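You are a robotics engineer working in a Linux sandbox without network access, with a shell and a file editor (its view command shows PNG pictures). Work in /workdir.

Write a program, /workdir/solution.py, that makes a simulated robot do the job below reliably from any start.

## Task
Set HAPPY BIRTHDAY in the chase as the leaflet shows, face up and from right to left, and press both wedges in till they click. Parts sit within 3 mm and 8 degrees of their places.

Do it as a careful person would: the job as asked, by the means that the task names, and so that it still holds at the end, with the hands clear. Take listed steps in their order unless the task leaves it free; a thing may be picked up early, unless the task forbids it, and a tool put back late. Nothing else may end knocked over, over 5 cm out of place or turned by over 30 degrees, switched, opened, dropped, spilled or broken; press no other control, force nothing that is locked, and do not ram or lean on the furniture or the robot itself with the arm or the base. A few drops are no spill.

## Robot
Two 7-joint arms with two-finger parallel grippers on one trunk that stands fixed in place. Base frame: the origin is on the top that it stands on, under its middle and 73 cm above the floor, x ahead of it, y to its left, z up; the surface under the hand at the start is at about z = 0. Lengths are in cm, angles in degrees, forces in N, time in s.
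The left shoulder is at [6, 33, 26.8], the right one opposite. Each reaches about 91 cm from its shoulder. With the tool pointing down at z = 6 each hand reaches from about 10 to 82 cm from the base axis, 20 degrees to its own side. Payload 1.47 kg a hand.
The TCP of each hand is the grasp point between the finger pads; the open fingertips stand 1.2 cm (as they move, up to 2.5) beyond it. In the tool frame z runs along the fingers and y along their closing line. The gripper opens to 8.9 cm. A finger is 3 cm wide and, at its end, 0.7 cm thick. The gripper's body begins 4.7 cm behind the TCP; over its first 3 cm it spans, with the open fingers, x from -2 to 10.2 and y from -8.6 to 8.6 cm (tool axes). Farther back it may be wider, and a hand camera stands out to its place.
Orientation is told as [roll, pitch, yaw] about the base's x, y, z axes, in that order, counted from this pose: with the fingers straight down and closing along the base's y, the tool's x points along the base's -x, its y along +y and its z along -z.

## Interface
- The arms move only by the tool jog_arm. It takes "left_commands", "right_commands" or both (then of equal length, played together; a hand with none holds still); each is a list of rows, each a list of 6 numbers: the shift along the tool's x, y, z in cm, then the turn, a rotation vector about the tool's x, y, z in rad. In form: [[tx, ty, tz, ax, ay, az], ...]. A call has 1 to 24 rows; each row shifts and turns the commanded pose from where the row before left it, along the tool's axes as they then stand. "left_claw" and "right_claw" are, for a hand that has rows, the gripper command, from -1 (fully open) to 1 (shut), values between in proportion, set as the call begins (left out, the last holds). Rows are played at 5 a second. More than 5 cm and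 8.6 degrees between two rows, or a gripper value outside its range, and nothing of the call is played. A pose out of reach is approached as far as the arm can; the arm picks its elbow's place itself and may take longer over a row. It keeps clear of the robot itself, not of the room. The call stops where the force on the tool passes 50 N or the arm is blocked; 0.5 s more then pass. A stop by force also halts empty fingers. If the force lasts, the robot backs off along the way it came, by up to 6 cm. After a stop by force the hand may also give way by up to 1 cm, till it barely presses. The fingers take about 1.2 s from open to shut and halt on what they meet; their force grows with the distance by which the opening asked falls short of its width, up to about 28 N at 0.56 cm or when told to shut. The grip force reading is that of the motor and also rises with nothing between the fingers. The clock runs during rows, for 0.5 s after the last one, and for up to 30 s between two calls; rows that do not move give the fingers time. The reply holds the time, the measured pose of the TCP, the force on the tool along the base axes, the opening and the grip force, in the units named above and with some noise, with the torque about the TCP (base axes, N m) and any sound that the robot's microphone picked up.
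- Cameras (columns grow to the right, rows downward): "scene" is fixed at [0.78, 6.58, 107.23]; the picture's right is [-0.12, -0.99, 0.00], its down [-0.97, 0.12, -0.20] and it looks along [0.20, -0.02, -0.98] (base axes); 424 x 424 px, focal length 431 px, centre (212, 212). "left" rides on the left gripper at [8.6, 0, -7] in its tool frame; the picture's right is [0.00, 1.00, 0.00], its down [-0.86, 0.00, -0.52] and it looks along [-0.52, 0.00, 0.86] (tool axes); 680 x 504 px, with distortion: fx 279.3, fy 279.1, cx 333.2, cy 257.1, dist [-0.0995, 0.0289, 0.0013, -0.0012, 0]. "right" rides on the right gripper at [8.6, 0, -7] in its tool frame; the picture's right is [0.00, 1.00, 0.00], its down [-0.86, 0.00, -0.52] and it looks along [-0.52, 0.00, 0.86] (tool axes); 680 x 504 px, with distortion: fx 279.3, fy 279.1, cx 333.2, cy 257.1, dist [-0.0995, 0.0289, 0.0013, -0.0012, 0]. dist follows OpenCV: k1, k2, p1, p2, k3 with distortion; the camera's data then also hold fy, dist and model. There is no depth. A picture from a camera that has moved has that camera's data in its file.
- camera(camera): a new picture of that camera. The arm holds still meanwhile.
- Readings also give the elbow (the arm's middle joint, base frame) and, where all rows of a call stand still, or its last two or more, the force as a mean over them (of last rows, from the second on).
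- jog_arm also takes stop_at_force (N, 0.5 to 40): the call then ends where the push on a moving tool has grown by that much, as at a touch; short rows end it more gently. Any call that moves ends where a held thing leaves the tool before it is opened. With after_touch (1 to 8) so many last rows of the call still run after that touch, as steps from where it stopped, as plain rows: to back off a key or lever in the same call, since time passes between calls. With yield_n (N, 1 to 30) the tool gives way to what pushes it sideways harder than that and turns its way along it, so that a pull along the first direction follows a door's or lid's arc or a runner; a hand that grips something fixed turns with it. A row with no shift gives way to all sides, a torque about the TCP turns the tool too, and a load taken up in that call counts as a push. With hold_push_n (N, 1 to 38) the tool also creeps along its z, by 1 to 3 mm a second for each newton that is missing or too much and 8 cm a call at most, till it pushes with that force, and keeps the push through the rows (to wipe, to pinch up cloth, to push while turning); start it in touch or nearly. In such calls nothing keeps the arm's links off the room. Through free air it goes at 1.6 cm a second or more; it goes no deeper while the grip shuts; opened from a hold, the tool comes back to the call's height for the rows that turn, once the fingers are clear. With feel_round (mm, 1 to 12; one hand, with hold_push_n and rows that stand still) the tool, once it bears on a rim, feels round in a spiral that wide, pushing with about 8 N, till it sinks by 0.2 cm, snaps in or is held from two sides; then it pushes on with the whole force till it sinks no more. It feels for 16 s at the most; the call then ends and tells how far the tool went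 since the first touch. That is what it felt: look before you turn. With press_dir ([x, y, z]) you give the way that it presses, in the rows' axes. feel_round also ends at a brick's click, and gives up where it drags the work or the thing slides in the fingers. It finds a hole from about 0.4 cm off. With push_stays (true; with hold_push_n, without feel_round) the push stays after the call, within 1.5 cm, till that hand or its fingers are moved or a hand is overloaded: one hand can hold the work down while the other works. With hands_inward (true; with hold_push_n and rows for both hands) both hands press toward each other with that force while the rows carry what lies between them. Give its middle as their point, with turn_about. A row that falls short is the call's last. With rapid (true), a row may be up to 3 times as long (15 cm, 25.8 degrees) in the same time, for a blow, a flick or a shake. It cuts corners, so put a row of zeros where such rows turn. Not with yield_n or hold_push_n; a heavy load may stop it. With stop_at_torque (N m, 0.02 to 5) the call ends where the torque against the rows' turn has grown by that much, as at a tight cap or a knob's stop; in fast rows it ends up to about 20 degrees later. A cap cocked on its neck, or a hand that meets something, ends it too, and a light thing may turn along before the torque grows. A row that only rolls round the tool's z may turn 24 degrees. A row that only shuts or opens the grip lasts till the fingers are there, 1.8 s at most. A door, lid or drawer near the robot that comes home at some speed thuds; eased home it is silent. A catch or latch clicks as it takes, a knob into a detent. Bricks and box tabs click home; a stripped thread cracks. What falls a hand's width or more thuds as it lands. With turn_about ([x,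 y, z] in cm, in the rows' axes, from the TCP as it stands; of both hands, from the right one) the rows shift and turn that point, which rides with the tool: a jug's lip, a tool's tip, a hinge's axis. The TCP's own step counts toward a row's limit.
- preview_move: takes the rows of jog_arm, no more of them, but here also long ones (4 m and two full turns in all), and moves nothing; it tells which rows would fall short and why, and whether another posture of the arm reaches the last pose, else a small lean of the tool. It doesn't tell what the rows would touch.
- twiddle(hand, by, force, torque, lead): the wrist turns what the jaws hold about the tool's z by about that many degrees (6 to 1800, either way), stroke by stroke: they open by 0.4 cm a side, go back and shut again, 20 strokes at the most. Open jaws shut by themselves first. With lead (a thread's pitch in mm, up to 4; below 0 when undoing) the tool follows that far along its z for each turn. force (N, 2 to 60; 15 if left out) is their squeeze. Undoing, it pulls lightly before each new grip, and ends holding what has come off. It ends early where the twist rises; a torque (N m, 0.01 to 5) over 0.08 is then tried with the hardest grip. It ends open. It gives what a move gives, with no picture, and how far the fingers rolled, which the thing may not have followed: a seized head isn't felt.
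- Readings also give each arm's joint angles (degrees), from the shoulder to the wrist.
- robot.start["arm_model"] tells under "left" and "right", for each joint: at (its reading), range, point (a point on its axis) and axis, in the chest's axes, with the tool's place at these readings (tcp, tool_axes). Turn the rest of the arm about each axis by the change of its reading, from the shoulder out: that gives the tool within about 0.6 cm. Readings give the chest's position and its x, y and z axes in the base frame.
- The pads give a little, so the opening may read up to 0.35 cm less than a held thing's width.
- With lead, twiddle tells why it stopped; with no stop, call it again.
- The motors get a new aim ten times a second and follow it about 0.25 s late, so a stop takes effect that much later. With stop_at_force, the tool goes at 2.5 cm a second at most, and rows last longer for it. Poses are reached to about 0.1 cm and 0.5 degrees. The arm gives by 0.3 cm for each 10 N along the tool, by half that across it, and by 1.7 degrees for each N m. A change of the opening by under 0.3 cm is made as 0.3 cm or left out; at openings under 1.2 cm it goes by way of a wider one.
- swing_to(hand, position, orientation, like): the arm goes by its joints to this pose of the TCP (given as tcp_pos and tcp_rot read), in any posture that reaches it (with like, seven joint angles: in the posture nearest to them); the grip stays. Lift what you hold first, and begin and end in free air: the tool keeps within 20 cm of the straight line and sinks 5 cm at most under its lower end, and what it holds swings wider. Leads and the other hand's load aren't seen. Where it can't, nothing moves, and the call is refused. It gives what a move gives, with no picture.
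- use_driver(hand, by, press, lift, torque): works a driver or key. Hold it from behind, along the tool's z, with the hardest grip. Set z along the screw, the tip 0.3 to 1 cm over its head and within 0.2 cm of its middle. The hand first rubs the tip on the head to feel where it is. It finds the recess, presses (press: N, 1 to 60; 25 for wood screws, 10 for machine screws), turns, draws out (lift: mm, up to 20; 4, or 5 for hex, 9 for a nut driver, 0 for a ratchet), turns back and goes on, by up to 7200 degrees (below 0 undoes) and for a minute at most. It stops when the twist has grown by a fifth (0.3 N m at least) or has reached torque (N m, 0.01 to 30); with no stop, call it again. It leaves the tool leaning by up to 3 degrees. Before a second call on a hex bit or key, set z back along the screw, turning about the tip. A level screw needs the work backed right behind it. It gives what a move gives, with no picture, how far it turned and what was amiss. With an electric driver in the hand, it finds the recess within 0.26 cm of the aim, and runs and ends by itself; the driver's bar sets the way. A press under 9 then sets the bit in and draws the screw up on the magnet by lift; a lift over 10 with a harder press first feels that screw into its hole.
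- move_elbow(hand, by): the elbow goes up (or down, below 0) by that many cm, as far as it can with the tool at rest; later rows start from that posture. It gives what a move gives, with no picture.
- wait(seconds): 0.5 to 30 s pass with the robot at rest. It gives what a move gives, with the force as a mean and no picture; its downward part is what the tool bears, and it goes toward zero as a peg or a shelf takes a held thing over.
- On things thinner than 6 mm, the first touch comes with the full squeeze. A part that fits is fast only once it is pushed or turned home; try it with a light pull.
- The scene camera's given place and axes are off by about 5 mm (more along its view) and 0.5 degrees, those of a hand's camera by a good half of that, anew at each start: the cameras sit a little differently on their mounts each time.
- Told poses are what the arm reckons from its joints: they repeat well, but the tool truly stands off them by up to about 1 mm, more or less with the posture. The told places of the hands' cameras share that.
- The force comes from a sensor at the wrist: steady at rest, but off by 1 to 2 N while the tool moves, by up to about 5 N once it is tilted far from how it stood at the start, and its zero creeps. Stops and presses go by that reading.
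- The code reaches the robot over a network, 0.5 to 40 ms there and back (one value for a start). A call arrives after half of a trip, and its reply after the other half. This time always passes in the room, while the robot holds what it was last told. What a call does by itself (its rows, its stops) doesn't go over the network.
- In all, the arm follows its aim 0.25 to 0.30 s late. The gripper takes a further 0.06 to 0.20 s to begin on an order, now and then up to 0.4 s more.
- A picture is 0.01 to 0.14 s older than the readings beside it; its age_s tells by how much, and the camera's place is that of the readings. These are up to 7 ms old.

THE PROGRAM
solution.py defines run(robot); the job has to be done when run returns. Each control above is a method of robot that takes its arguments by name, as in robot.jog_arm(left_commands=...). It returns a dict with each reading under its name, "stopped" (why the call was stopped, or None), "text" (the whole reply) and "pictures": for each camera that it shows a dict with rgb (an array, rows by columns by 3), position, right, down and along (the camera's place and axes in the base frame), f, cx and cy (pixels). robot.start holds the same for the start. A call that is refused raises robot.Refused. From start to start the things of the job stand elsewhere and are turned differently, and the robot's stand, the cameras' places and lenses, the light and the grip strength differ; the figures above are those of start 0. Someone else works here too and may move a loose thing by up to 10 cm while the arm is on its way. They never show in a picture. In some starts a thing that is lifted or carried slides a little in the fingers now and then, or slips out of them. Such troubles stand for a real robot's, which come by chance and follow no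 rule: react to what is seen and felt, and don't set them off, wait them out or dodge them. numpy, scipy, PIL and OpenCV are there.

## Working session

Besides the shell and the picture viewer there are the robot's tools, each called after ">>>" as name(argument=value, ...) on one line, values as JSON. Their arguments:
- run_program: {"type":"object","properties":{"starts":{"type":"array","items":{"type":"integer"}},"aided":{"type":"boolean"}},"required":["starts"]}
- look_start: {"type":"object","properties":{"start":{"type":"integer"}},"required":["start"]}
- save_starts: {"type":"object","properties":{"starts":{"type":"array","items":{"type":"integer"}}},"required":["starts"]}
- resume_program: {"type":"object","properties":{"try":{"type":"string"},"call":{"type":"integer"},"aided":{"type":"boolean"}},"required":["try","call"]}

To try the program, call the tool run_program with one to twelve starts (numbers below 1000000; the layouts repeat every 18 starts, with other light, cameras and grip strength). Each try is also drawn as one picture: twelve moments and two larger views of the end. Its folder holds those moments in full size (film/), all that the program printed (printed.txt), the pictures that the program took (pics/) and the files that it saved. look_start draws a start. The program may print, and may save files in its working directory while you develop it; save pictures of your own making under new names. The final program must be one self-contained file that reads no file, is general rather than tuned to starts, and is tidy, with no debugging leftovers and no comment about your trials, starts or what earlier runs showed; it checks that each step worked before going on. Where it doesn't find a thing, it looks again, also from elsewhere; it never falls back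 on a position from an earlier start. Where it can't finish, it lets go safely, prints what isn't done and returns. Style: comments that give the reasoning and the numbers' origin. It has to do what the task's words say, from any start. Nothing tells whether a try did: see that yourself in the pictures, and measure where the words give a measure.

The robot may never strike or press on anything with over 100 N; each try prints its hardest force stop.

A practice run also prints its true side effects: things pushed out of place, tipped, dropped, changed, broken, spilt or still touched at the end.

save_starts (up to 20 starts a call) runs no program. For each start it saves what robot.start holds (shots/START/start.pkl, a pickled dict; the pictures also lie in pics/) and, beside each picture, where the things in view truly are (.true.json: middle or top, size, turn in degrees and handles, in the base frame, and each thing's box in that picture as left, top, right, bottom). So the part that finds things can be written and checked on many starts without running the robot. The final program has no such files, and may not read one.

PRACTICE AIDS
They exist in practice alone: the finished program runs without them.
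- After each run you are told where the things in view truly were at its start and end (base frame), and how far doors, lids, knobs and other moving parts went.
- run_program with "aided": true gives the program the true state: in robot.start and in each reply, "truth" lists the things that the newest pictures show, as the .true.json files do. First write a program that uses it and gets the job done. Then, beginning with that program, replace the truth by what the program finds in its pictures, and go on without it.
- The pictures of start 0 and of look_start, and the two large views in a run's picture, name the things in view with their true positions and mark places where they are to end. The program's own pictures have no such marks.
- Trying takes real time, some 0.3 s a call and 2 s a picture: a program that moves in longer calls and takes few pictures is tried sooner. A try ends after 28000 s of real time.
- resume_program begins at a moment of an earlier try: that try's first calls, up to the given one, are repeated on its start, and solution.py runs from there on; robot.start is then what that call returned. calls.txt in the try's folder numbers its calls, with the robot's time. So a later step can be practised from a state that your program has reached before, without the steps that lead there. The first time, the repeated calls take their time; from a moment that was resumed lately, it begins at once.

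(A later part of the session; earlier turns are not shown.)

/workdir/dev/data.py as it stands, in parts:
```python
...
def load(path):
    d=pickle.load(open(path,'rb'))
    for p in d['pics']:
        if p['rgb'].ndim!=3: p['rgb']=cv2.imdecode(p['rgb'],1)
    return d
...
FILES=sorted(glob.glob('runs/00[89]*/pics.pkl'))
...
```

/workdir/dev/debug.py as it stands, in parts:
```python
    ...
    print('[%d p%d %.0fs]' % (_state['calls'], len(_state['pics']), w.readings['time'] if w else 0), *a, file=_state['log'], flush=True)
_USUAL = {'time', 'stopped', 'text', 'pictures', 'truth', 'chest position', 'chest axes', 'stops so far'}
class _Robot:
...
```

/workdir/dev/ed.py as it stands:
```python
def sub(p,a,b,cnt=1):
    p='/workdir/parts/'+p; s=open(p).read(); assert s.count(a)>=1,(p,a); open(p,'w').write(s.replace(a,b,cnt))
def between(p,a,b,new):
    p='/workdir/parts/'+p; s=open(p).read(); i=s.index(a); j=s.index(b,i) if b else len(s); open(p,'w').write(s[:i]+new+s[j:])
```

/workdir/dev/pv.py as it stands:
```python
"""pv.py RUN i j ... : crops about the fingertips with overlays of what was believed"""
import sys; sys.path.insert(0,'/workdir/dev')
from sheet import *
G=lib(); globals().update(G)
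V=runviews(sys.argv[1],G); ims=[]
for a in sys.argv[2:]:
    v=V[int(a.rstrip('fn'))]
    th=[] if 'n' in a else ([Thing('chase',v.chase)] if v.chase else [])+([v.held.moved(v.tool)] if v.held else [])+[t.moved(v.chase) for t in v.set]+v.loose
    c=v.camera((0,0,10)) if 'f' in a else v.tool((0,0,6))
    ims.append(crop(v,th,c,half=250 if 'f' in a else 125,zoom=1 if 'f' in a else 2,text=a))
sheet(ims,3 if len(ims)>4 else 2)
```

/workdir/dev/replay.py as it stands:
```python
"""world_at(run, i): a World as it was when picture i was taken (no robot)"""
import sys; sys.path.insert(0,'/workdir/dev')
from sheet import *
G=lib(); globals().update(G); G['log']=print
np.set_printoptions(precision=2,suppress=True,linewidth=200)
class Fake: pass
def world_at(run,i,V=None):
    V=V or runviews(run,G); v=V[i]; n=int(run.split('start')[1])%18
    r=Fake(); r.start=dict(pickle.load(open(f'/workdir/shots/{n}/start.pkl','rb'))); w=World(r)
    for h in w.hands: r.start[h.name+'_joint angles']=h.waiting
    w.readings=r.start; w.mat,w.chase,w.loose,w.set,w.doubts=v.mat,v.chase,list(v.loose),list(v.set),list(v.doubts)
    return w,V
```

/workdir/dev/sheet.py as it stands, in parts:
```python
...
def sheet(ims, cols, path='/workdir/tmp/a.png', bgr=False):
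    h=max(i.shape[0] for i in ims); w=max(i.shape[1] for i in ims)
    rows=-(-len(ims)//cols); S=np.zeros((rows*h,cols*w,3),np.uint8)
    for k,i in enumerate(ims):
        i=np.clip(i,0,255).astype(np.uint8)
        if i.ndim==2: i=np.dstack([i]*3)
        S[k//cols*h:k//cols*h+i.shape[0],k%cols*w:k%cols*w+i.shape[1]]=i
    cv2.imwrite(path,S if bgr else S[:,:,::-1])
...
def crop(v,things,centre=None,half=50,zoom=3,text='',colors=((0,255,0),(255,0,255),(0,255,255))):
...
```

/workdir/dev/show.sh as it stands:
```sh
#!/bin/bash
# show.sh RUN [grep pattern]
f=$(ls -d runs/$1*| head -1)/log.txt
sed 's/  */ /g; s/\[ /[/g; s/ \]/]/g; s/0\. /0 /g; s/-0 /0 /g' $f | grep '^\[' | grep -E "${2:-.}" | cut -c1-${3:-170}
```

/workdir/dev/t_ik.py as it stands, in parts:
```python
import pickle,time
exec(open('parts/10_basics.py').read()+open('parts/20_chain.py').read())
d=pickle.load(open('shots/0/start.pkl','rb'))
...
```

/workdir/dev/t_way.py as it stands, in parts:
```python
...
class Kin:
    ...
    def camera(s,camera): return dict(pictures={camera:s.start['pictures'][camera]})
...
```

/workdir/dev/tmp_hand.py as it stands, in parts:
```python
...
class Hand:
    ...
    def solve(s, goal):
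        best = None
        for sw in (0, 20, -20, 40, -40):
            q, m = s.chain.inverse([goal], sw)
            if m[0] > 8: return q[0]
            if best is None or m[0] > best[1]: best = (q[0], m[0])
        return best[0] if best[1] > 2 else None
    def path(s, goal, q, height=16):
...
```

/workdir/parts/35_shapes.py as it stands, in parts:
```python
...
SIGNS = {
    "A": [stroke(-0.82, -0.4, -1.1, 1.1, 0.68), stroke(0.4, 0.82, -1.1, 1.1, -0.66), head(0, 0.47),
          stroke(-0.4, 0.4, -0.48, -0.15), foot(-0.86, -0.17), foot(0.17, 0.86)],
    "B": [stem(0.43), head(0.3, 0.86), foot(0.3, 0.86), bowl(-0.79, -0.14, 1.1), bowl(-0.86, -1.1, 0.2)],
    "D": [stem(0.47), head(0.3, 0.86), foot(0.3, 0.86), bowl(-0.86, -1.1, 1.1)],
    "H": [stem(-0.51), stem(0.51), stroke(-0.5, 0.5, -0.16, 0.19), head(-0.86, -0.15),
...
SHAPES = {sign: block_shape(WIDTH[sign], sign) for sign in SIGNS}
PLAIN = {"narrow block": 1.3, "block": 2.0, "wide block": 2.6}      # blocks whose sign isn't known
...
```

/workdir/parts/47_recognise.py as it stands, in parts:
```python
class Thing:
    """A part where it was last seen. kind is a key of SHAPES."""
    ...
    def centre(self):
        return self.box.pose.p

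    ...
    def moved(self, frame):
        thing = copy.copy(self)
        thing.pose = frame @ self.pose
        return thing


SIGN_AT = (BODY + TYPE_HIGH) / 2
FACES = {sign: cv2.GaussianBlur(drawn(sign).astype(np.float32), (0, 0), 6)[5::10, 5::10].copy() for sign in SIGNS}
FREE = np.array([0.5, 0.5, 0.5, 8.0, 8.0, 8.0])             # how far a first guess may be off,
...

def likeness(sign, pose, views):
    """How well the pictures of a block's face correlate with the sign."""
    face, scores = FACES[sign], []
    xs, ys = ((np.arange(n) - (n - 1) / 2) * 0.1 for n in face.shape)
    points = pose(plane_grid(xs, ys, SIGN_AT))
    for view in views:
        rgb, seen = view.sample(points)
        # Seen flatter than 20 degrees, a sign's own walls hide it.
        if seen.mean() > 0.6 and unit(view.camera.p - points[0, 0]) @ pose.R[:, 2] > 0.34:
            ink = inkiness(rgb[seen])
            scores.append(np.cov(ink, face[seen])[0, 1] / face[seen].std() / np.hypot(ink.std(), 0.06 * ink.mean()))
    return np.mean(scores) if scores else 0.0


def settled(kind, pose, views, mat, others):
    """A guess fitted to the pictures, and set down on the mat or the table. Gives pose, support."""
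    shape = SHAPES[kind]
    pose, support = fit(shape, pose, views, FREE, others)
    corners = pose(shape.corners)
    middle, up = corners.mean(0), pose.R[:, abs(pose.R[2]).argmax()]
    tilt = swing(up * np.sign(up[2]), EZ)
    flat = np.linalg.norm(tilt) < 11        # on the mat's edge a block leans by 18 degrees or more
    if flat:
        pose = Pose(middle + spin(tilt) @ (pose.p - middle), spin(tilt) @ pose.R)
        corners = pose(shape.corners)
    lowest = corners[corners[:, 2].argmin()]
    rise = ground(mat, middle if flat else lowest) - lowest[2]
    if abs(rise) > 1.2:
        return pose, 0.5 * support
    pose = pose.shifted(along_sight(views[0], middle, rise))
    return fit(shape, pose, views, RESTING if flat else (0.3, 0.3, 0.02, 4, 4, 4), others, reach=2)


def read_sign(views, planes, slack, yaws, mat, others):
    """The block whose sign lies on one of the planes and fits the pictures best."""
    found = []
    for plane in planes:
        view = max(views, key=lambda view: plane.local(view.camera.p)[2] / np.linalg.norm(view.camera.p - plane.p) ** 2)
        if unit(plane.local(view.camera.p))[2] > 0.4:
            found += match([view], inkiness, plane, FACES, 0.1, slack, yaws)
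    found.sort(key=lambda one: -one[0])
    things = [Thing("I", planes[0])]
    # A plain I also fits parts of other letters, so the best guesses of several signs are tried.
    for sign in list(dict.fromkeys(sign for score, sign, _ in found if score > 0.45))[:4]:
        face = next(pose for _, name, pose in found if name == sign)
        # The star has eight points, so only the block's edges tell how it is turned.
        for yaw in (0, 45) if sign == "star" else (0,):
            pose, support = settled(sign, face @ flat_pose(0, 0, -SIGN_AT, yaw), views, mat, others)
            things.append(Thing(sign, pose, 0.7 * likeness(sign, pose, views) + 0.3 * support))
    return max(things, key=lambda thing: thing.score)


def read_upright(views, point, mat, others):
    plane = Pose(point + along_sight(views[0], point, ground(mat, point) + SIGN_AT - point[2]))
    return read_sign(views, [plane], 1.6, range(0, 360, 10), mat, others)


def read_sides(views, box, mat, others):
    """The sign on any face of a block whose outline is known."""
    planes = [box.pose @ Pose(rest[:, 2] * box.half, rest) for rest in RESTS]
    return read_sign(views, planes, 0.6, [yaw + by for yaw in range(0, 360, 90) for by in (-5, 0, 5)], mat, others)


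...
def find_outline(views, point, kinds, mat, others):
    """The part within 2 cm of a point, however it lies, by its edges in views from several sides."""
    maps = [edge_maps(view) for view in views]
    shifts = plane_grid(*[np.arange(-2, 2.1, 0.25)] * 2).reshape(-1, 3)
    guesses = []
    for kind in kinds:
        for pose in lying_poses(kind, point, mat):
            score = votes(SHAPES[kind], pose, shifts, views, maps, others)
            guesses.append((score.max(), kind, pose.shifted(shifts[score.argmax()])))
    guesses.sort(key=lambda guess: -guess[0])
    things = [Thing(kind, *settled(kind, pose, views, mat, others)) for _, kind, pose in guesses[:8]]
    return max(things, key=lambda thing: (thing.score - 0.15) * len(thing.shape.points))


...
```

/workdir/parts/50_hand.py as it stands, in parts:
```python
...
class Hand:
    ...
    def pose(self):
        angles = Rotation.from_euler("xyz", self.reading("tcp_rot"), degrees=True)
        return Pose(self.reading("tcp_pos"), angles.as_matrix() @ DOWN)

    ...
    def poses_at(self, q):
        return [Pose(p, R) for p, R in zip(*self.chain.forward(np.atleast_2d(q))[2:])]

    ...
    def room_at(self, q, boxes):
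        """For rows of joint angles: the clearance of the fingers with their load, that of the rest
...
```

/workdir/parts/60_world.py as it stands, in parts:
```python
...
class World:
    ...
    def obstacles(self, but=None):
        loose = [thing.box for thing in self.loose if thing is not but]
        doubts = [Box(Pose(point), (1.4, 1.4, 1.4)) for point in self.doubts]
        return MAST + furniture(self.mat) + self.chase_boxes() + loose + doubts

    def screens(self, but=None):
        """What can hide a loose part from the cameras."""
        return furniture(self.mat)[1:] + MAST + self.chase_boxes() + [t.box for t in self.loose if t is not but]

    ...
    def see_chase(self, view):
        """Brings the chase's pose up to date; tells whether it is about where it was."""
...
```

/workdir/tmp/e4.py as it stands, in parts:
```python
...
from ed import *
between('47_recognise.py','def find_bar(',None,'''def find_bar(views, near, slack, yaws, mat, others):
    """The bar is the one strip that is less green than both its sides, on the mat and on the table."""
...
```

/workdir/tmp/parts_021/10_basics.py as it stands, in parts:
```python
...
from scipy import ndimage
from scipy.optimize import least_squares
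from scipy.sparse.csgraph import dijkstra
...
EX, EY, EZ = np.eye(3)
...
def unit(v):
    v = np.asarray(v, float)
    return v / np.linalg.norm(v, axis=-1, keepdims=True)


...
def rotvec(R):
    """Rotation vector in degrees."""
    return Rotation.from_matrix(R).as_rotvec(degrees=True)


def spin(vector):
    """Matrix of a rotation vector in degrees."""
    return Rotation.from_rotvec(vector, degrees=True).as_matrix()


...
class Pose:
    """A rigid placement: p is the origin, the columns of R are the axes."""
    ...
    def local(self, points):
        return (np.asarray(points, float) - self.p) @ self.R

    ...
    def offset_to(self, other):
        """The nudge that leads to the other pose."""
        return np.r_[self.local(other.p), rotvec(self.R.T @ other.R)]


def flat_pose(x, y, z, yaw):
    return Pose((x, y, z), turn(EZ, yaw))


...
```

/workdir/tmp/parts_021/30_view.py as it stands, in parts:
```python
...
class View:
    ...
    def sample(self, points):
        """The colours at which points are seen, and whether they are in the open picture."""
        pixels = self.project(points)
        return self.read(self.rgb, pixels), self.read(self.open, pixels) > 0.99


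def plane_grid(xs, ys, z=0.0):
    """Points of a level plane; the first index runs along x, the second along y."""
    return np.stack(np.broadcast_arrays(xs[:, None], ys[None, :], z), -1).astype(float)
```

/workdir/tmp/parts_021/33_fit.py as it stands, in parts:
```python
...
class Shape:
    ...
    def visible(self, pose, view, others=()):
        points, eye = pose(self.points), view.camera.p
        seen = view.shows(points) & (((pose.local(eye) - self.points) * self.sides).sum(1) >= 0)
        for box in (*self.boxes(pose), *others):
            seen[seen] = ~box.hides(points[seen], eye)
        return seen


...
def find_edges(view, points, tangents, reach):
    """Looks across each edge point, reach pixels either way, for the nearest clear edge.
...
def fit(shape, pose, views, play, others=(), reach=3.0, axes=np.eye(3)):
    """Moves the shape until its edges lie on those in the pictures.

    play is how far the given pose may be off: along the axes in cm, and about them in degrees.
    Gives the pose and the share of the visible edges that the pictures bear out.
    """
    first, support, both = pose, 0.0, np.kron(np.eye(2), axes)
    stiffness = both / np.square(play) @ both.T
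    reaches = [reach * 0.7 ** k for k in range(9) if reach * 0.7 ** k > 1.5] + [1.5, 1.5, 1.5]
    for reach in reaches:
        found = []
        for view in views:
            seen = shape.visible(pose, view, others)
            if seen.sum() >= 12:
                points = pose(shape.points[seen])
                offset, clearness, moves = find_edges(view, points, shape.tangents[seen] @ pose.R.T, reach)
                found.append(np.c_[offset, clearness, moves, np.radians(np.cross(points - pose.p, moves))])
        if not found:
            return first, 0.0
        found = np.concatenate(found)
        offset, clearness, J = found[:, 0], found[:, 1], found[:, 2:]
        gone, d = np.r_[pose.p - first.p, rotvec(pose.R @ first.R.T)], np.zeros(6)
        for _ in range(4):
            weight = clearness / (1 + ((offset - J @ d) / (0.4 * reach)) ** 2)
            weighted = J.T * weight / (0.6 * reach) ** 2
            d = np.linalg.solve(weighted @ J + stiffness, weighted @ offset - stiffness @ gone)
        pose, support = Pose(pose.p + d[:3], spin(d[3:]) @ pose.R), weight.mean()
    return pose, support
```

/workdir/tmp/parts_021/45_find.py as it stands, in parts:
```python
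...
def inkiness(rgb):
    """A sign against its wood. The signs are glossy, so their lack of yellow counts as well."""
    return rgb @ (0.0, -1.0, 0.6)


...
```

```bash
cd /workdir
echo "--19"; dev/show.sh 025_start19 . 175 | grep -B7 -A3 -E "50 N|passed|force on" | head -16; echo "--23"; tail -14 runs/025_start23/log.txt | cut -c1-170; echo "--24"; dev/show.sh 025_start24 . 150 | grep -v -E "feel| chase|sits|held|gripped" | tail -22
```

```text
--19
[40 p16 67s] ! wait None {'head pan, tilt': [-9.1, 63.8]}
[42 p17 68s] ! swing_to None {'head pan, tilt': [-9.1, 63.8]}
[43 p17 72s] ! swing_to None {'head pan, tilt': [-9.1, 63.8]}
[44 p17 74s] ! wait None {'head pan, tilt': [-9.1, 63.8]}
[46 p18 75s] ! swing_to None {'head pan, tilt': [-9.1, 63.8]}
[48 p19 77s] ! swing_to None {'head pan, tilt': [-9.1, 63.8]}
[49 p19 80s] ! other posture [-6. 27. 0 106. 13. 43. 105.] [5. 15. 6. 115. 6. 43. 21.]
[49 p19 80s] ! swing_to stopped (left hand): the force on the tool passed its limit at 69 N (the readings are from after the stop); the commanded pose is now the measured one 
[49 p19 84s] no look: the left arm was held up on its way [-5.65 27.36 0 106.42 13.45 42.86 104.69]
[50 p19 84s] ! swing_to None {'head pan, tilt': [-9.1, 63.8]}
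[52 p20 86s] ! swing_to None {'head pan, tilt': [-9.1, 63.8]}
--
[89 p26 142s] gripped False 2.6 2.6
[90 p26 142s] ! jog_arm None {'head pan, tilt': [-9.1, 63.8]}
[91 p26 143s] ! swing_to None {'head pan, tilt': [-9.1, 63.8]}
[92 p26 145s] ! swing_to None {'head pan, tilt': [-9.1, 63.8]}
--23
    ~~~~~~~~~~~~^^^^^^^
  File "solution.py", line 2053, in set_in
    self.lower_into_row(place)
    ~~~~~~~~~~~~~~~~~~~^^^^^^^
  File "solution.py", line 2110, in lower_into_row
    lowest = self.lowest()
  File "solution.py", line 2090, in lowest
    return max(0.05, BAR_HIGH + 0.1 - tips[tips[:, 0] > -9.4, 2].min())
                                      ~~~~~~~~~~~~~~~~~~~~~~~~~~~~~~^^
    return umr_minimum(a, axis, None, out, keepdims, initial, where)
ValueError: zero-size array to reduction operation minimum which has no identity

[561 p94 858s] end
--24
[243 p52 373s] pick star right True 0.71 [0.08 -0.17 0 0 0 -0.26] [38.24 2.39 1.97] True 0.0
[276 p59 431s] pick B left False 0.73 [0 0 0 0 0 0.] [43.24 19.86 1.97] False 2.3
[276 p59 431s] looking for B ['wedge', 'wedge', 'Y', 'I', 'D', 'T', 'H', 'R', 'block'] [array([43.24, 19.26, 2.])]
[290 p65 466s] pick B left False 0.72 [0 0 0 0 0 0.] [43.25 19.86 1.98] False 1.7
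[290 p65 466s] looking for B ['wedge', 'wedge', 'Y', 'I', 'D', 'T', 'H', 'R', 'block'] [array([43.25, 19.26, 2.])]
[304 p71 501s] pick B left False 0.71 [0 0 0 0 0 0.] [43.24 19.84 1.98] False 1.7
[304 p71 501s] looking for B ['wedge', 'wedge', 'Y', 'I', 'D', 'T', 'H', 'R', 'block'] [array([43.24, 19.24, 2.])]
[318 p77 538s] pick B left False 0.71 [0 0 0 0 0 0.] [43.25 19.84 1.98] False 1.7
[318 p77 538s] looking for B ['wedge', 'wedge', 'Y', 'I', 'D', 'T', 'H', 'R', 'block'] [array([43.25, 19.24, 2.])]
[332 p83 574s] pick B left False 0.71 [0 0 0 0 0 0.] [43.26 19.86 1.98] False 1.7
[332 p83 574s] looking for B ['wedge', 'wedge', 'Y', 'I', 'D', 'T', 'H', 'R', 'block'] [array([43.26, 19.26, 2.])]
[345 p89 610s] pick B left False 0.7 [0 0 0 0 0 0.] [43.25 19.85 1.98] False 1.7
[345 p89 610s] looking for B ['wedge', 'wedge', 'Y', 'I', 'D', 'T', 'H', 'R', 'block'] [array([43.25, 19.25, 2.])]
[359 p95 647s] pick B left False 0.73 [0 0 0 0 0 0.] [43.26 19.84 1.98] False 1.7
[359 p95 647s] looking for B ['wedge', 'wedge', 'Y', 'I', 'D', 'T', 'H', 'R', 'block'] [array([43.26, 19.24, 2.])]
[373 p101 683s] pick B left False 0.74 [0 0 0 0 0 0.] [43.26 19.84 1.98] False 1.7
[373 p101 683s] looking for B ['wedge', 'wedge', 'Y', 'I', 'D', 'T', 'H', 'R', 'block'] [array([43.26, 19.24, 2.])]
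[387 p107 716s] pick B left False 0.72 [0 0 0 0 0 0.] [43.26 19.84 1.98] False 1.7
[387 p107 716s] looking for B ['wedge', 'wedge', 'Y', 'I', 'D', 'T', 'H', 'R', 'block'] [array([43.26, 19.24, 2.])]
[401 p113 751s] pick B left False 0.71 [0 0 0 0 0 0.] [43.24 19.84 1.98] False 1.7
[401 p113 751s] looking for B ['wedge', 'wedge', 'Y', 'I', 'D', 'T', 'H', 'R', 'block'] [array([43.24, 19.24, 2.])]
[408 p117 760s] end
```

```bash
cd /workdir; sed -i "s/'stops so far'}/'stops so far', 'head pan, tilt'}/" dev/debug.py; sed -i "s/| grep '^\\\\\[' |/| grep '^\\\\[' | grep -v \"None {'head pan[^}]*\\\\]}\" |/" dev/show.sh; cat dev/show.sh | tail -1; dev/show.sh 025_start22 . 150 | grep -B3 -A1 "its limit"; cat > tmp/d5.py <<'E'
import sys; sys.path.insert(0,'/workdir/dev')
from replay import *
np.set_printoptions(precision=1)
w,V=world_at('025_start19',19); h=w.hands[0]
D=load('/workdir/runs/025_start19/pics.pkl')['pics']; print(D[18]['joints'], w.mat.p)
for q in (D[18]['joints'][0],[5,15,6,115,6,43,21.],[-5.65,27.36,0,106.42,13.45,42.86,104.69]):
    q=np.array(q); p=h.poses_at(q)[0]; print(p.p,'cam',p((9.3,0,-8.1)),'local',w.mat.local(p.p),w.mat.local(p((9.3,0,-8.1))),h.room_at(q[None],w.obstacles()))
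E
python3 tmp/d5.py; python3 - <<'E'
import cv2,glob,numpy as np
a=cv2.imread(sorted(glob.glob('/workdir/runs/025_start19/film/*'))[1]); print(a.shape)
f=sorted(glob.glob('/workdir/runs/025_start19/pics/*left.png')); print(len(f))
b=cv2.imread(f[1]); 
cv2.imwrite('/workdir/tmp/a.png',np.hstack([cv2.resize(a,(int(a.shape[1]*420/a.shape[0]),420)),cv2.resize(b,(566,420))]))
E
```

```text
sed 's/  */ /g; s/\[ /[/g; s/ \]/]/g; s/0\. /0 /g; s/-0 /0 /g' $f | grep '^\[' | grep -v "None {'head pan[^}]*\]}" | grep -E "${2:-.}" | cut -c1-${3:-170}
[82 p30 155s] ! swing_to stopped (left hand): the force on the tool passed its limit at 78 N (the readings are from after the stop); the commanded pos
[82 p30 156s] no look: the left arm was held up on its way [-2.72 32.36 0 96.15 11.6 74.32 21.85]
[array([ -9.2,  28. ,   0.3, 106.5,  13.3,  42.9, -78.5]), array([ 13.6, -55.8,   0.1, 121.7,  -4.6,  94.7,  12.7])] [ 35.6 -12.1   0. ]
[62.9 39.3  7.6] cam [66.8 32.6 17.2] local [27.6 51.2  7.6] [31.5 44.5 17.2] [[1.  0.6 2.6]]
[59.2 21.3 14.2] cam [67.4 24.7 22.9] local [23.9 33.3 14.2] [32.  36.6 22.9] [[3.3 2.9 8.7]]
[63.4 36.1  8.3] cam [58.2 45.3 14.7] local [28.2 48.   8.3] [23.  57.2 14.7] [[1.5 1.4 3.3]]
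(400, 640, 3)
27
```

View /workdir/tmp/a.png

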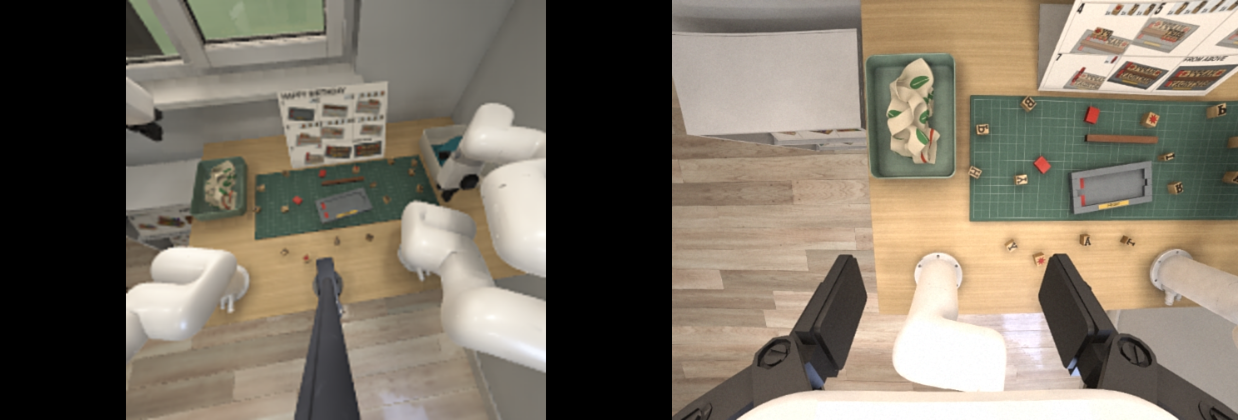

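```bash
cd /workdir; dev/show.sh 025_start22 . 135 | grep -v -E "feel|sits|held|gripped|refused" | grep -v -E "\] chase 0\.[6-9]" | tail -n +4 | grep -v -E "pick .* True 0\.[0-9]+ .* True [0-9.]+$" | head -36; echo; dev/show.sh 025_start26 . 400 | grep -E "^\[[0-9]+ p[0-9]+ [0-9]+s\] \[\(" ;dev/show.sh 025_start26 "looking|astray" 130 | tail -7
```

```text
[123 p41 222s] chase 0.33 [0.13 0 0 0 0.01 0.86]
[123 p41 222s] TROUBLE the chase is not where it was
[129 p42 236s] put [0.04 -0.05 -0.02 -0.09 0.04 0.19]
[142 p47 259s] pick bar right True 0.83 [-0.27 -0.03 -0.49 0.02 1.57 0.11] [35.15 16.17 0.56] False 2.9
[142 p47 259s] make room bar [35.15 16.17 0.56] []
[142 p47 259s] TROUBLE neither hand can take the bar
[142 p47 259s] looking for bar ['wedge', 'wedge', 'star', 'star', 'P', 'D', 'T', 'Y', 'Y', 'I', 'R', 'H', 'P', 'A', 'B', 'H'] []
[185 p61 347s] felt [-0.07 0.01 0.53]
[190 p62 354s] felt [0.06 -0.08 0.03]
[291 p77 505s] pick P left True 0.78 [-0.13 -0.02 0 0 0 -0.71] [42.44 32.56 1.97] False 0.3
[302 p78 522s] put [0.05 -0.01 0.01 -0.2 -0.01 -0.3]
[395 p90 657s] chase 0.37 [0.22 0.06 0.01 0 0 -0.41]
[395 p90 657s] TROUBLE the chase is not where it was
[401 p91 670s] put [0.01 -0.06 0.02 0.01 -0.02 0.1]
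[431 p98 713s] pick I right False 0.83 [0 0 0 0 0 0.] [45.52 -24.01 1.97] True 0.0
[431 p98 713s] looking for I ['wedge', 'wedge', 'D', 'T', 'R', 'Y', 'A', 'H'] [array([45.12, -23.41, 2.])]
[508 p111 829s] looking for H ['wedge', 'wedge', 'D', 'Y', 'A', 'block'] []
[512 p112 850s] pick block left True 0.76 [-0.04 -0.01 0 0 0 -0.81] [47.14 34.56 1.97] False 2.0
[528 p113 870s] put [0 -0.32 -0.1 0.7 0.1 0.]
[530 p113 873s] looking for H ['wedge', 'wedge', 'D', 'Y', 'A', 'block'] []
[538 p117 885s] looking for H ['wedge', 'wedge', 'D', 'Y', 'A'] []
[582 p136 956s] looking for H ['wedge', 'wedge', 'D', 'Y'] []
[592 p141 972s] astray merit 0.62 [-7.9 -2.4 1.2]
[592 p141 972s] astray (np.float64(0.26), array([-7.4 , -2.39, 1.8]), array([16.69, 87.47, 16.03]))
[592 p141 972s] looking for H ['wedge', 'wedge', 'D', 'Y'] []
[662 p167 1090s] looking for H ['wedge', 'wedge', 'D', 'Y', 'A'] []
[726 p193 1202s] looking for H ['wedge', 'wedge', 'D', 'Y', 'A'] []
[783 p215 1291s] looking for H ['wedge', 'wedge', 'D', 'Y', 'block'] []
[787 p216 1312s] pick block left True 0.42 [-0.02 0.04 -0.08 2.89 -2.18 5.82] [18.94 -2.15 1.55] False 1.2
[799 p217 1328s] put [-0.03 -2.43 -0.04 6.31 -0.04 -0.12]
[801 p217 1331s] looking for H ['wedge', 'wedge', 'D', 'Y', 'block'] [array([41.4 , -6.68, 2.])]
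[803 p218 1333s] looking for H ['wedge', 'wedge', 'D', 'Y', 'block'] []
[811 p222 1344s] looking for H ['wedge', 'wedge', 'D', 'Y'] []
[818 p226 1354s] end

[51 p22 87s] [('bar', 0.68), ('wedge', 0.67), ('wedge', 0.65), ('star', 0.74), ('A', 0.66), ('T', 0.77), ('D', 0.64), ('B', 0.79), ('P', 0.81), ('P', 0.69), ('H', 0.63), ('H', 0.77), ('A', 0.84), ('I', 0.72), ('R', 0.76), ('star', 0.77), ('Y', 0.74), ('A', 0.62)] []
[482 p87 719s] looking for Y ['wedge', 'wedge', 'A'] []
[493 p92 736s] astray merit 0.23 [-7.6 -2.4 0.9]
[493 p92 736s] astray None
[493 p92 736s] looking for Y ['wedge', 'wedge', 'A'] []
[509 p100 752s] looking for Y ['wedge', 'wedge', 'A'] []
[529 p109 780s] looking for Y ['wedge', 'wedge', 'A'] []
[546 p118 802s] looking for Y ['wedge', 'wedge', 'A'] []
```

```bash
cd /workdir; dev/show.sh 025_start22 " chase " 70 | awk '{printf "%s:%s ", $2,$5}'; echo; python3 dev/pv.py 025_start22 40f 46f 89f 97 111 116 >/dev/null; python3 - <<'E'
import sys; sys.path.insert(0,'/workdir/dev')
from data import *
np.set_printoptions(precision=2,suppress=True)
for s in (19,22,23,24,25,26):
    D=load(f'runs/025_start{s}/pics.pkl')['pics']; l={p['hand']:p['mount'] for p in D}; print(s,l['left'],l['right'])
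E
```

```text
p41:0.33 p41:the p45:0.77 p61:0.79 p62:0.76 p63:0.69 p66:0.66 p67:0.64 p69:0.77 p70:0.82 p72:0.73 p73:0.71 p75:0.74 p76:0.73 p80:0.75 p81:0.75 p83:0.67 p84:0.77 p87:0.7 p88:0.73 p90:0.37 p90:the p94:0.79 p96:0.69 p97:0.67 p101:0.71 p102:0.72 p104:0.65 p105:0.69 p107:0.64 p108:0.67 p223:0.64 p224:0.66 
19 [-0.12  0.12  0.21 -0.01 -0.06  0.13] [-0.11  0.1  -0.02 -0.07  0.   -0.21]
22 [-0.03  0.24  0.63 -0.07 -0.09  0.02] [-0.01  0.13  0.05 -0.    0.15 -0.25]
23 [-0.1   0.26  0.42  0.13 -0.13 -0.01] [ 0.07 -0.08 -0.01  0.15  0.08  0.05]
24 [-0.12 -0.03  0.65 -0.03  0.18  0.07] [-0.04 -0.18 -0.79  0.07 -0.01 -0.28]
25 [ 0.19  0.01 -0.01  0.02  0.23 -0.01] [-0.12 -0.05 -0.12  0.03  0.19 -0.2 ]
26 [ 0.04  0.24 -0.31 -0.06  0.1  -0.05] [ 0.    0.02  0.33 -0.14 -0.2   0.05]
```

View /workdir/tmp/a.png

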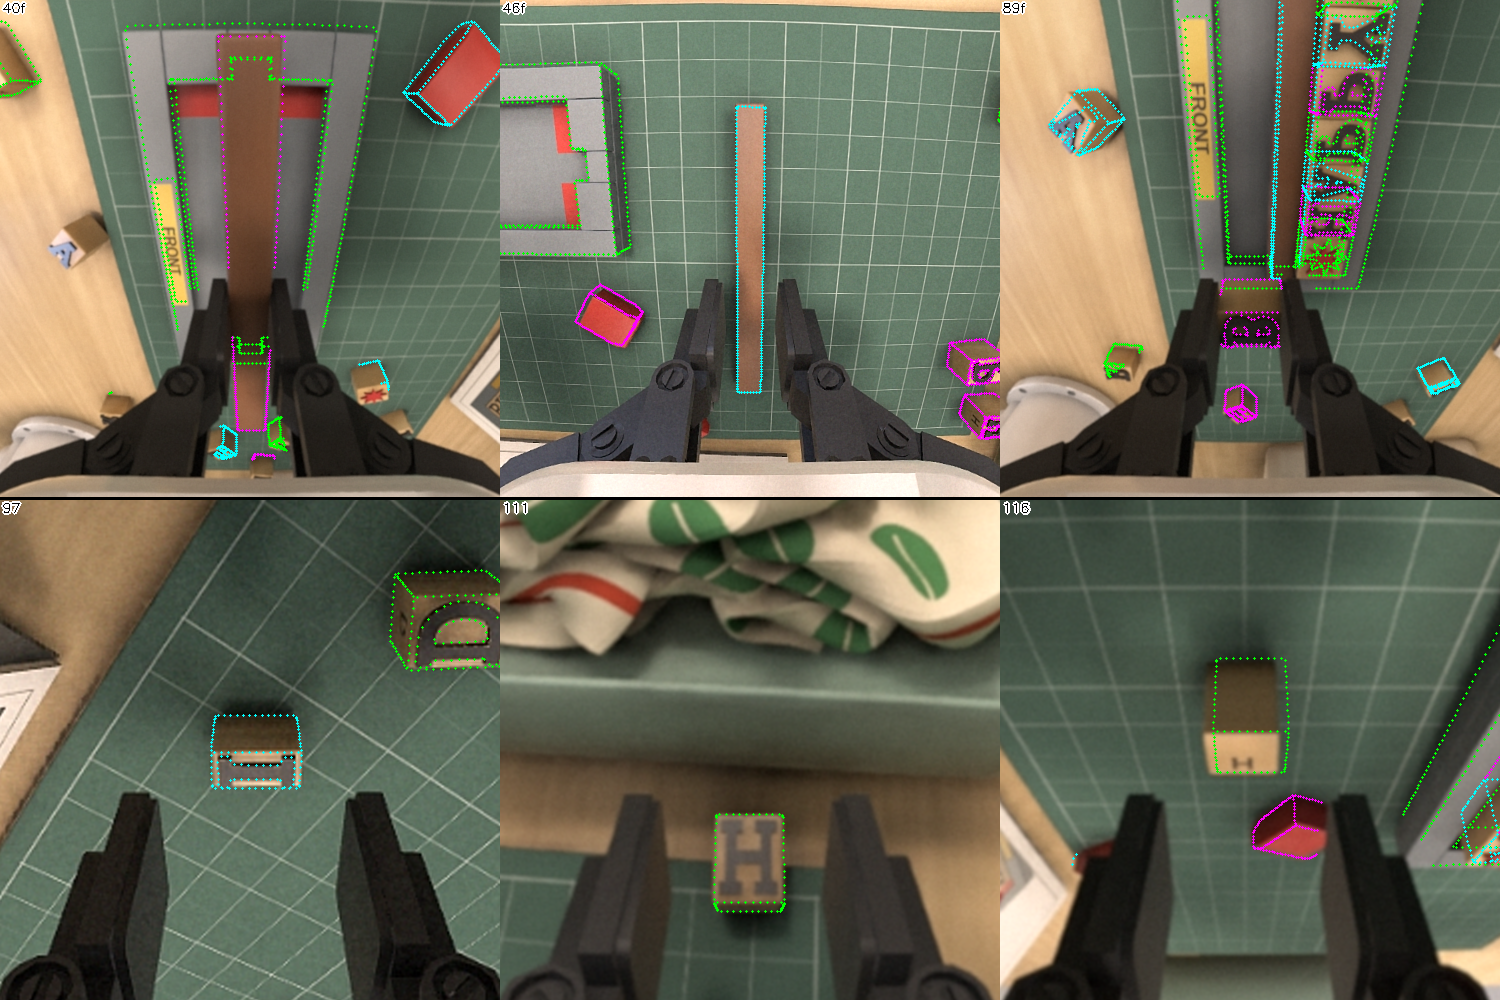

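```bash
cd /workdir; cat > tmp/d6.py <<'E'
import sys; sys.path.insert(0,'/workdir/dev')
from replay import *
def show(run,i,near,V=None):
    w,V=world_at(run,i,V); v=V[i]; t=min(w.loose,key=lambda t:np.linalg.norm(t.centre[:2]-near)); s=w.screens(t)
    r=read_upright([v],t.centre,w.mat,s); p,sup=settled(t.kind,t.pose,[v],w.mat,s)
    print(run,i,t.kind,t.centre,'read',r.kind,round(r.score,2),r.centre,round(r.pose.R[2,2],2),'| direct',round(sup,2),t.kind in SIGNS and round(likeness(t.kind,p,[v]),2),t.pose.offset_to(p),'local',w.mat.local(t.centre))
    return V
V=show('025_start22',97,(45.5,-24)); show('025_start22',111,(47,34.6),V)
for i in range(22,112):
    k=[t.kind for t in V[i].loose if np.linalg.norm(t.centre[:2]-(47,34.6))<2]
    if i==22 or k!=last: print(i,k,end='; ')
    last=k
print()
V=show('025_start24',58,(43,20)); show('025_start24',64,(43,20),V)
E
python3 tmp/d6.py;  python3 dev/pv.py 025_start24 58 64 >/dev/null
```

```text
025_start22 97 I [ 45.52 -24.01   1.97] read I 0.7 [ 45.52 -24.06   1.97] 1.0 | direct 0.66 0.71 [-0.04  0.02 -0.    0.   -0.    1.19] local [ 10.12 -22.01   1.97]
025_start22 111 block [47.18 34.57  1.98] read H 0.78 [47.14 34.56  1.97] 1.0 | direct 0.76 False [-0.04 -0.01 -0.   -0.   -0.   -0.81] local [11.78 36.57  1.98]
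22 ['H']; 55 []; 59 ['H']; 111 ['block']; 
025_start24 58 B [43.24 19.86  1.97] read A 0.57 [42.91 16.58  1.98] 1.0 | direct 0.67 0.55 [ 0.01 -0.14  0.   -0.   -0.    0.03] local [12.54 36.86  1.97]
025_start24 64 B [43.25 19.86  1.98] read A 0.57 [42.93 16.68  1.97] 1.0 | direct 0.66 0.56 [ 0.02 -0.17 -0.    0.    0.    0.13] local [12.55 36.86  1.98]
```

View /workdir/tmp/a.png

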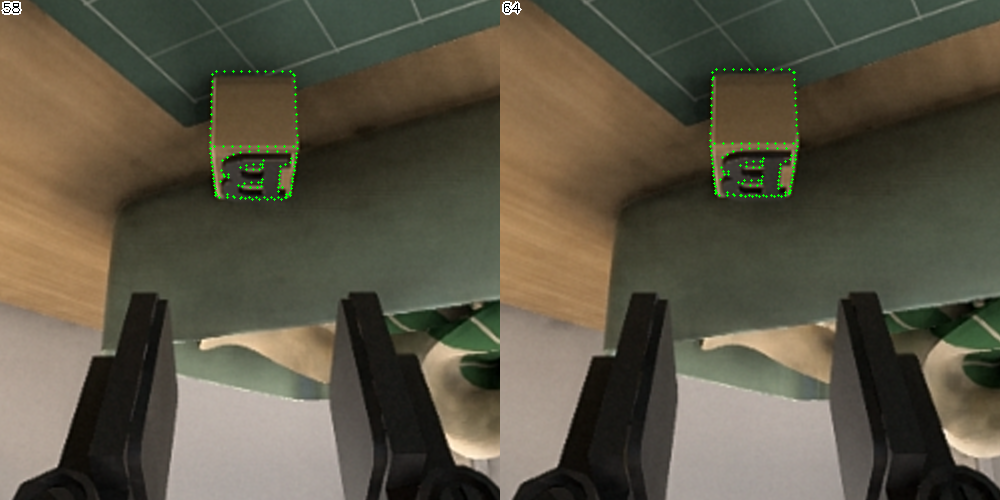

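```bash
cd /workdir; cat > tmp/d7.py <<'E'
import sys; sys.path.insert(0,'/workdir/dev')
from replay import *
w,V=world_at('025_start22',113); t=min(w.loose,key=lambda t:np.linalg.norm(t.centre[:2]-(41.6,-2))); w.loose.remove(t); s=w.screens(); vs=V[113:117]
print(t.centre,[ (v.hand,(v.camera.p-t.centre).round().tolist()) for v in vs])
p=find_outline(vs,t.centre,list(PLAIN),w.mat,s); print(p.kind,round(p.score,2),p.centre,p.pose.R[2])
for v in vs:
    q,sup=settled('block',t.pose,[v],w.mat,s); print(v.hand,round(sup,2),Thing('block',q).centre)
b=read_sides(vs,p.box,w.mat,s); print(b.kind,round(b.score,2),b.centre)
b=read_sides(vs,t.box,w.mat,s); print(b.kind,round(b.score,2),b.centre)
# agreement of the two cameras on the chase
for i in range(2,10):
    v=V[i]; q,sup=fit(SHAPES['chase'],flat_pose(29.5,-2,2,-90),[v],(0.3,0.3,0.3,0.4,0.4,0.6),reach=6); print(i,v.hand,round(sup,2),flat_pose(29.5,-2,2,-90).offset_to(q))
for i in (40,44,60,89,93,95,96,100):
    v=V[i]; q,sup=max((fit(SHAPES['chase'],flat_pose(29.5+a,-2+b,2,-90),[v],(0.3,0.3,0.3,0.4,0.4,0.6),[x.moved(v.chase).box for x in v.set],reach=6) for a in (-.3,0,.3) for b in (-.3,0,.3)),key=lambda o:o[1]); print(i,v.hand,round(sup,2),flat_pose(29.5,-2,2,-90).offset_to(q))
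E
python3 tmp/d7.py
```

```text
[41.4 -2.1  2.2] [('left', [13.0, 0.0, 10.0]), ('left', [-0.0, 13.0, 10.0]), ('left', [-13.0, -0.0, 10.0]), ('left', [0.0, -13.0, 10.0])]
wide block 0.35 [41.72 -2.42  2.2 ] [-0.  1.  0.]
left 0.79 [41.18 -2.22  2.2 ]
left 0.39 [41.45 -2.3   2.2 ]
left 0.33 [41.42 -2.26  2.2 ]
left 0.34 [41.44 -2.04  2.2 ]
I 0.51 [41.94 -2.18  1.55]
I 0.54 [41.85 -2.18  1.55]
2 left 0.63 [-0.06 -0.06  0.1   0.3  -0.11 -0.2 ]
3 left 0.74 [ 0.11 -0.08  0.12  0.21  0.03 -0.22]
4 left 0.78 [ 0.15 -0.14  0.08  0.28  0.05 -0.17]
5 left 0.75 [ 0.14 -0.15  0.03  0.03  0.   -0.15]
6 right 0.7 [-0.05  0.02  0.01 -0.09  0.01  0.38]
7 right 0.77 [-0.05  0.04 -0.03  0.18 -0.21  0.27]
8 right 0.72 [-0.05  0.02 -0.03 -0.23 -0.12  0.3 ]
9 right 0.83 [-0.02  0.06 -0.    0.19  0.08  0.3 ]
40 left 0.63 [ 0.17 -0.16  0.09  0.27  0.09 -0.18]
44 right 0.78 [-0.02  0.04 -0.02  0.31 -0.05  0.37]
60 right 0.66 [-0.05  0.07 -0.02  0.28 -0.21  0.33]
89 left 0.68 [ 0.16 -0.11  0.11  0.52 -0.15 -0.27]
93 right 0.78 [-0.03  0.02 -0.03  0.41 -0.01  0.38]
95 right 0.7 [-0.02  0.05 -0.07  0.42 -0.31  0.26]
96 right 0.68 [ 0.06  0.02 -0.09  0.54 -0.42  0.24]
100 right 0.7 [-0.02  0.04 -0.03  0.41 -0.18  0.31]
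```

```bash
cd /workdir; cat > tmp/d8.py <<'E'
import sys; sys.path.insert(0,'/workdir/dev')
from replay import *
w,V=world_at('025_start22',113); t=min(w.loose,key=lambda t:np.linalg.norm(t.centre[:2]-(41.6,-2)))
print(t.pose.R, V[113].mount)
sheet([crop(v,[t],t.centre,half=55,zoom=3,text=str(i)) for i,v in enumerate(V[113:117])],4)
E
python3 tmp/d8.py
```

```text
[[ 1.  0.  0.]
 [ 0.  0.  1.]
 [ 0. -1.  0.]] [-0.03  0.24  0.63 -0.07 -0.09  0.02]
```

View /workdir/tmp/a.png

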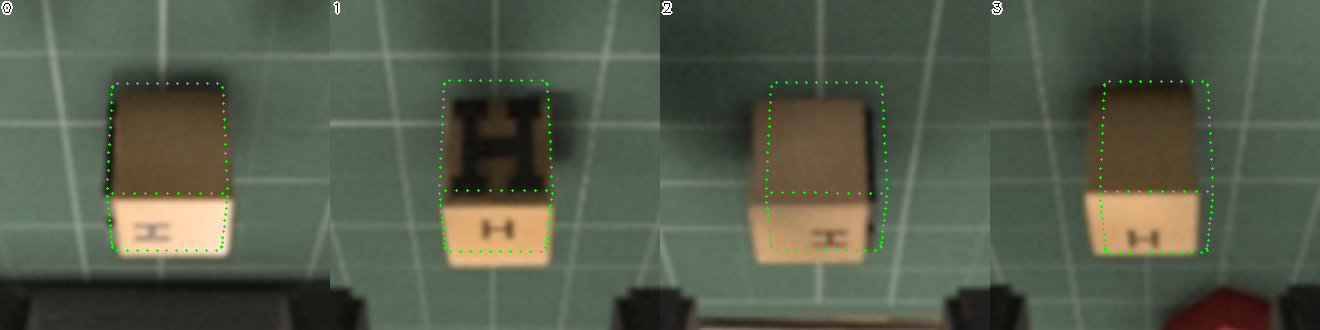

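```bash
cd /workdir
cat > tmp/e6.py <<'E'
import sys; sys.path.insert(0,'/workdir/dev')
from ed import *
between('33_fit.py','    first, support, both = pose',None,'''    first, support, both = pose, 0.0, np.kron(np.eye(2), axes)
    # The arm's reckoning is off by up to 0.1 cm, so each of several pictures may shift a little.
    aside = np.zeros((len(views), 2))
    stiffness = block_diag(both / np.square(play) @ both.T, np.eye(aside.size) / (0.1 if len(views) > 1 else 1e-3) ** 2)
    reaches = [reach * 0.7 ** k for k in range(9) if reach * 0.7 ** k > 1.5] + [1.5, 1.5, 1.5]
    for reach in reaches:
        found = []
        for view, shift, own in zip(views, aside, np.eye(len(views))):
            seen, across = shape.visible(pose, view, others), view.camera.R[:, :2]
            if seen.sum() >= 12:
                points = pose(shape.points[seen])
                offset, clearness, moves = find_edges(view, points + across @ shift, shape.tangents[seen] @ pose.R.T, reach)
                found.append(np.c_[offset, clearness, moves, np.radians(np.cross(points - pose.p, moves)),
                                   np.kron(own, moves @ across)])
        if not found:
            return first, 0.0
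        found = np.concatenate(found)
        offset, clearness, J = found[:, 0], found[:, 1], found[:, 2:]
        gone = np.r_[pose.p - first.p, rotvec(pose.R @ first.R.T), aside.ravel()]
        d = np.zeros(len(gone))
        for _ in range(4):
            weight = clearness / (1 + ((offset - J @ d) / (0.4 * reach)) ** 2)
            weighted = J.T * weight / (0.6 * reach) ** 2
            d = np.linalg.solve(weighted @ J + stiffness, weighted @ offset - stiffness @ gone)
        pose, support = Pose(pose.p + d[:3], spin(d[3:6]) @ pose.R), weight.mean()
        aside += d[6:].reshape(-1, 2)
    return pose, support
''')
sub('10_basics.py','from scipy.optimize','from scipy.linalg import block_diag\nfrom scipy.optimize')
between('47_recognise.py','def likeness(','def settled','''def facing(pose, view):
    """The sine of the angle at which the camera looks at a block's face."""
    return unit(pose.local(view.camera.p) - SIGN_AT * EZ)[2]


def likeness(sign, pose, views):
    """How well the pictures of a block's face correlate with the sign, give or take 0.1 cm."""
    face, scores, weights = FACES[sign], [0.0], [1e-6]
    xs, ys = ((np.arange(n) - (n - 1) / 2) * 0.1 for n in face.shape)
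    points = plane_grid(xs, ys, SIGN_AT) + plane_grid(*[np.array([-0.1, 0, 0.1])] * 2).reshape(-1, 1, 1, 3)
    for view in views:
        rgb, seen = view.sample(pose(points))
        seen = seen.all(0)
        # The flatter the view, the more a sign's own walls hide it; under 20 degrees wholly.
        if seen.mean() > 0.6 and facing(pose, view) > 0.34:
            ink, drawing = inkiness(rgb[:, seen]), face[seen] - face[seen].mean()
            scores.append(max(ink @ drawing / len(drawing) / drawing.std() / np.hypot(ink.std(1), 0.06 * ink.mean(1))))
            weights.append((facing(pose, view) - 0.3) ** 2)
    return np.average(scores, weights=weights)


''')
sub('47_recognise.py','    pose, support = fit(shape, pose, views, FREE, others)\n','    pose, support = fit(shape, pose, views, FREE, others, reach=4)\n')
sub('47_recognise.py','def read_sign(','''def judged(kind, guess, views, mat, others):
    """The part that a guess leads to, with the score that its edges and its sign earn."""
    pose, support = settled(kind, guess, views, mat, others)
    return Thing(kind, pose, 0.7 * likeness(kind, pose, views) + 0.3 * support if kind in SIGNS else support)


def read_sign(''')
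sub('47_recognise.py','''            pose, support = settled(sign, face @ flat_pose(0, 0, -SIGN_AT, yaw), views, mat, others)
            things.append(Thing(sign, pose, 0.7 * likeness(sign, pose, views) + 0.3 * support))
''','''            things.append(judged(sign, face @ flat_pose(0, 0, -SIGN_AT, yaw), views, mat, others))
''')
sub('47_recognise.py','''    things = [Thing(kind, *settled(kind, pose, views, mat, others)) for _, kind, pose in guesses[:8]]''','''    things = [judged(kind, pose, views, mat, others) for _, kind, pose in guesses[:8]]''')
E
python3 tmp/e6.py; python3 tmp/d7.py | head -8; ls dev; python3 - <<'E'
import sys; sys.path.insert(0,'/workdir/dev')
from data import *
import collections
for f in FILES: print(f[5:16],dict(collections.Counter(p['tag'] for p in load(f)['pics'] if 'around' in p['tag'])),end='; ')
E
```

```text
[41.4 -2.1  2.2] [('left', [13.0, 0.0, 10.0]), ('left', [-0.0, 13.0, 10.0]), ('left', [-13.0, -0.0, 10.0]), ('left', [0.0, -13.0, 10.0])]
block 0.46 [41.57 -2.33  2.2 ] [ 0.  1. -0.]
left 0.8 [41.19 -2.22  2.2 ]
left 0.39 [41.45 -2.31  2.2 ]
left 0.34 [41.42 -2.26  2.2 ]
left 0.84 [41.65 -2.04  2.2 ]
H 0.68 [41.38 -2.31  2.2 ]
H 0.69 [41.37 -2.31  2.2 ]
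base.py
build.py
chasefit.py
collect.py
data.py
debug.py
ed.py
geo.py
oracle.py
oracle2.py
probe.py
pv.py
replay.py
sheet.py
show.sh
t_avg.py
t_avg2.py
t_bar.py
t_barcol.py
t_cal.py
t_col.py
t_gl.py
t_ik.py
t_odd.py
t_orc.py
t_plan.py
t_rec.py
t_rec2.py
t_rec3.py
t_shape.py
t_star.py
t_way.py
t_wed.py
tmp_hand.py
wedge_only.py
008_start13 {'around letter a block': 3}; 008_start2/ {'around letter p block': 3, 'around letter y block': 2}; 009_start10 {'around locking wedge': 2}; 009_start12 {}; 009_start14 {'around star block': 3, 'around letter r block': 2}; 009_start17 {'around letter y block': 2}; 009_start3/ {}; 009_start4/ {'around letter a block': 3}; 009_start5/ {'around letter t block': 2}; 009_start6/ {'around letter a block': 3}; 009_start7/ {'around letter t block': 3, 'around letter r block': 2}; 009_start9/ {'around letter a block': 3}; 
```

```bash
cd /workdir; dev/show.sh 025_start23 . 140 | tail -14; for s in 19 25; do dev/show.sh 025_start$s . 140 | grep -A9 "pick wedge.* True [0-9.]*$" | grep -E "held|feel" | head -14 | cut -d']' -f2- | cut -c1-80 | tr '\n' ';'; echo; done
```

```text
[528 p88 803s] wedge top [-0.04 0.05 0.11]
[529 p88 805s] press 10 [-0.01 0.07 0.1] [-2. -1. 10.5] None
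[530 p88 807s] press 18 [0 0.1 0.07] [-1.4 -3. 19.8] None
[531 p88 807s] ! jog_arm None {'heard': 'snap'}
[531 p88 809s] press 26 [-0.04 0.03 -0.05] [-1.7 -2.1 25.3] snap
[545 p93 836s] pick wedge right True 0.81 [0 -0.02 0.06 -0.05 0 0.] [32.28 1.85 1.6] True 4.5
[549 p93 840s] gripped False 2.48 2.5
[556 p94 848s] held 0.66 0.66 [0.01 0.05 0.04 0.01 0.07 -0.]
[556 p94 848s] chase 0.77 [0.01 0.04 -0.04 0 -0.02 0.06]
[558 p94 852s] feel [-0.52 -0.35 0.05] True [-0.54 -0.35 1.03] F [0 -0.3 1.1]
[560 p94 856s] feel [-0.52 0.35 1.1] False [-0.48 0.29 1.09] F [0.2 0.1 0.2]
[561 p94 858s] feel [0.3 0.3 1.1] False [0.33 0.35 1.08] F [0 0.1 0.4]
[561 p94 858s] Traceback (most recent call last):
[561 p94 858s] end
 held 0.5 0.5 [0.02 -0.05 0.09 -0.01 0.63 -0.]; feel [-0.55 0.35 0.05] True [-0.48 0.4 0.98] F [0.18 0.48 0.9]; feel [-0.55 -0.35 1.1] False [-0.53 -0.22 1.17] F [-0.52 3.54 0.5]; feel [0.3 -0.3 1.1] False [0.2 -0.24 1.14] F [-1.07 3.93 0.4]; feel [0.23 -0.3 0.05] False [0.43 -0.17 0.13] F [2.32 5.39 1.4]; held 0.5 0.5 [0 -0.06 0.01 -0.01 0.65 0.]; feel [-0.56 -0.35 0.05] True [-0.5 -0.35 0.85] F [-0.59 0.1 0.2]; feel [-0.56 0.35 1.1] True [-0.53 0.09 1.05] F [-0.62 -0.71 0.1]; feel [0.3 0.04 1.1] True [-0.17 0.07 1.05] F [-2.61 -0.49 0.2];
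 held 0.52 0.81 [0.29 0.01 0.1 -0.01 -5.11 0.];
```

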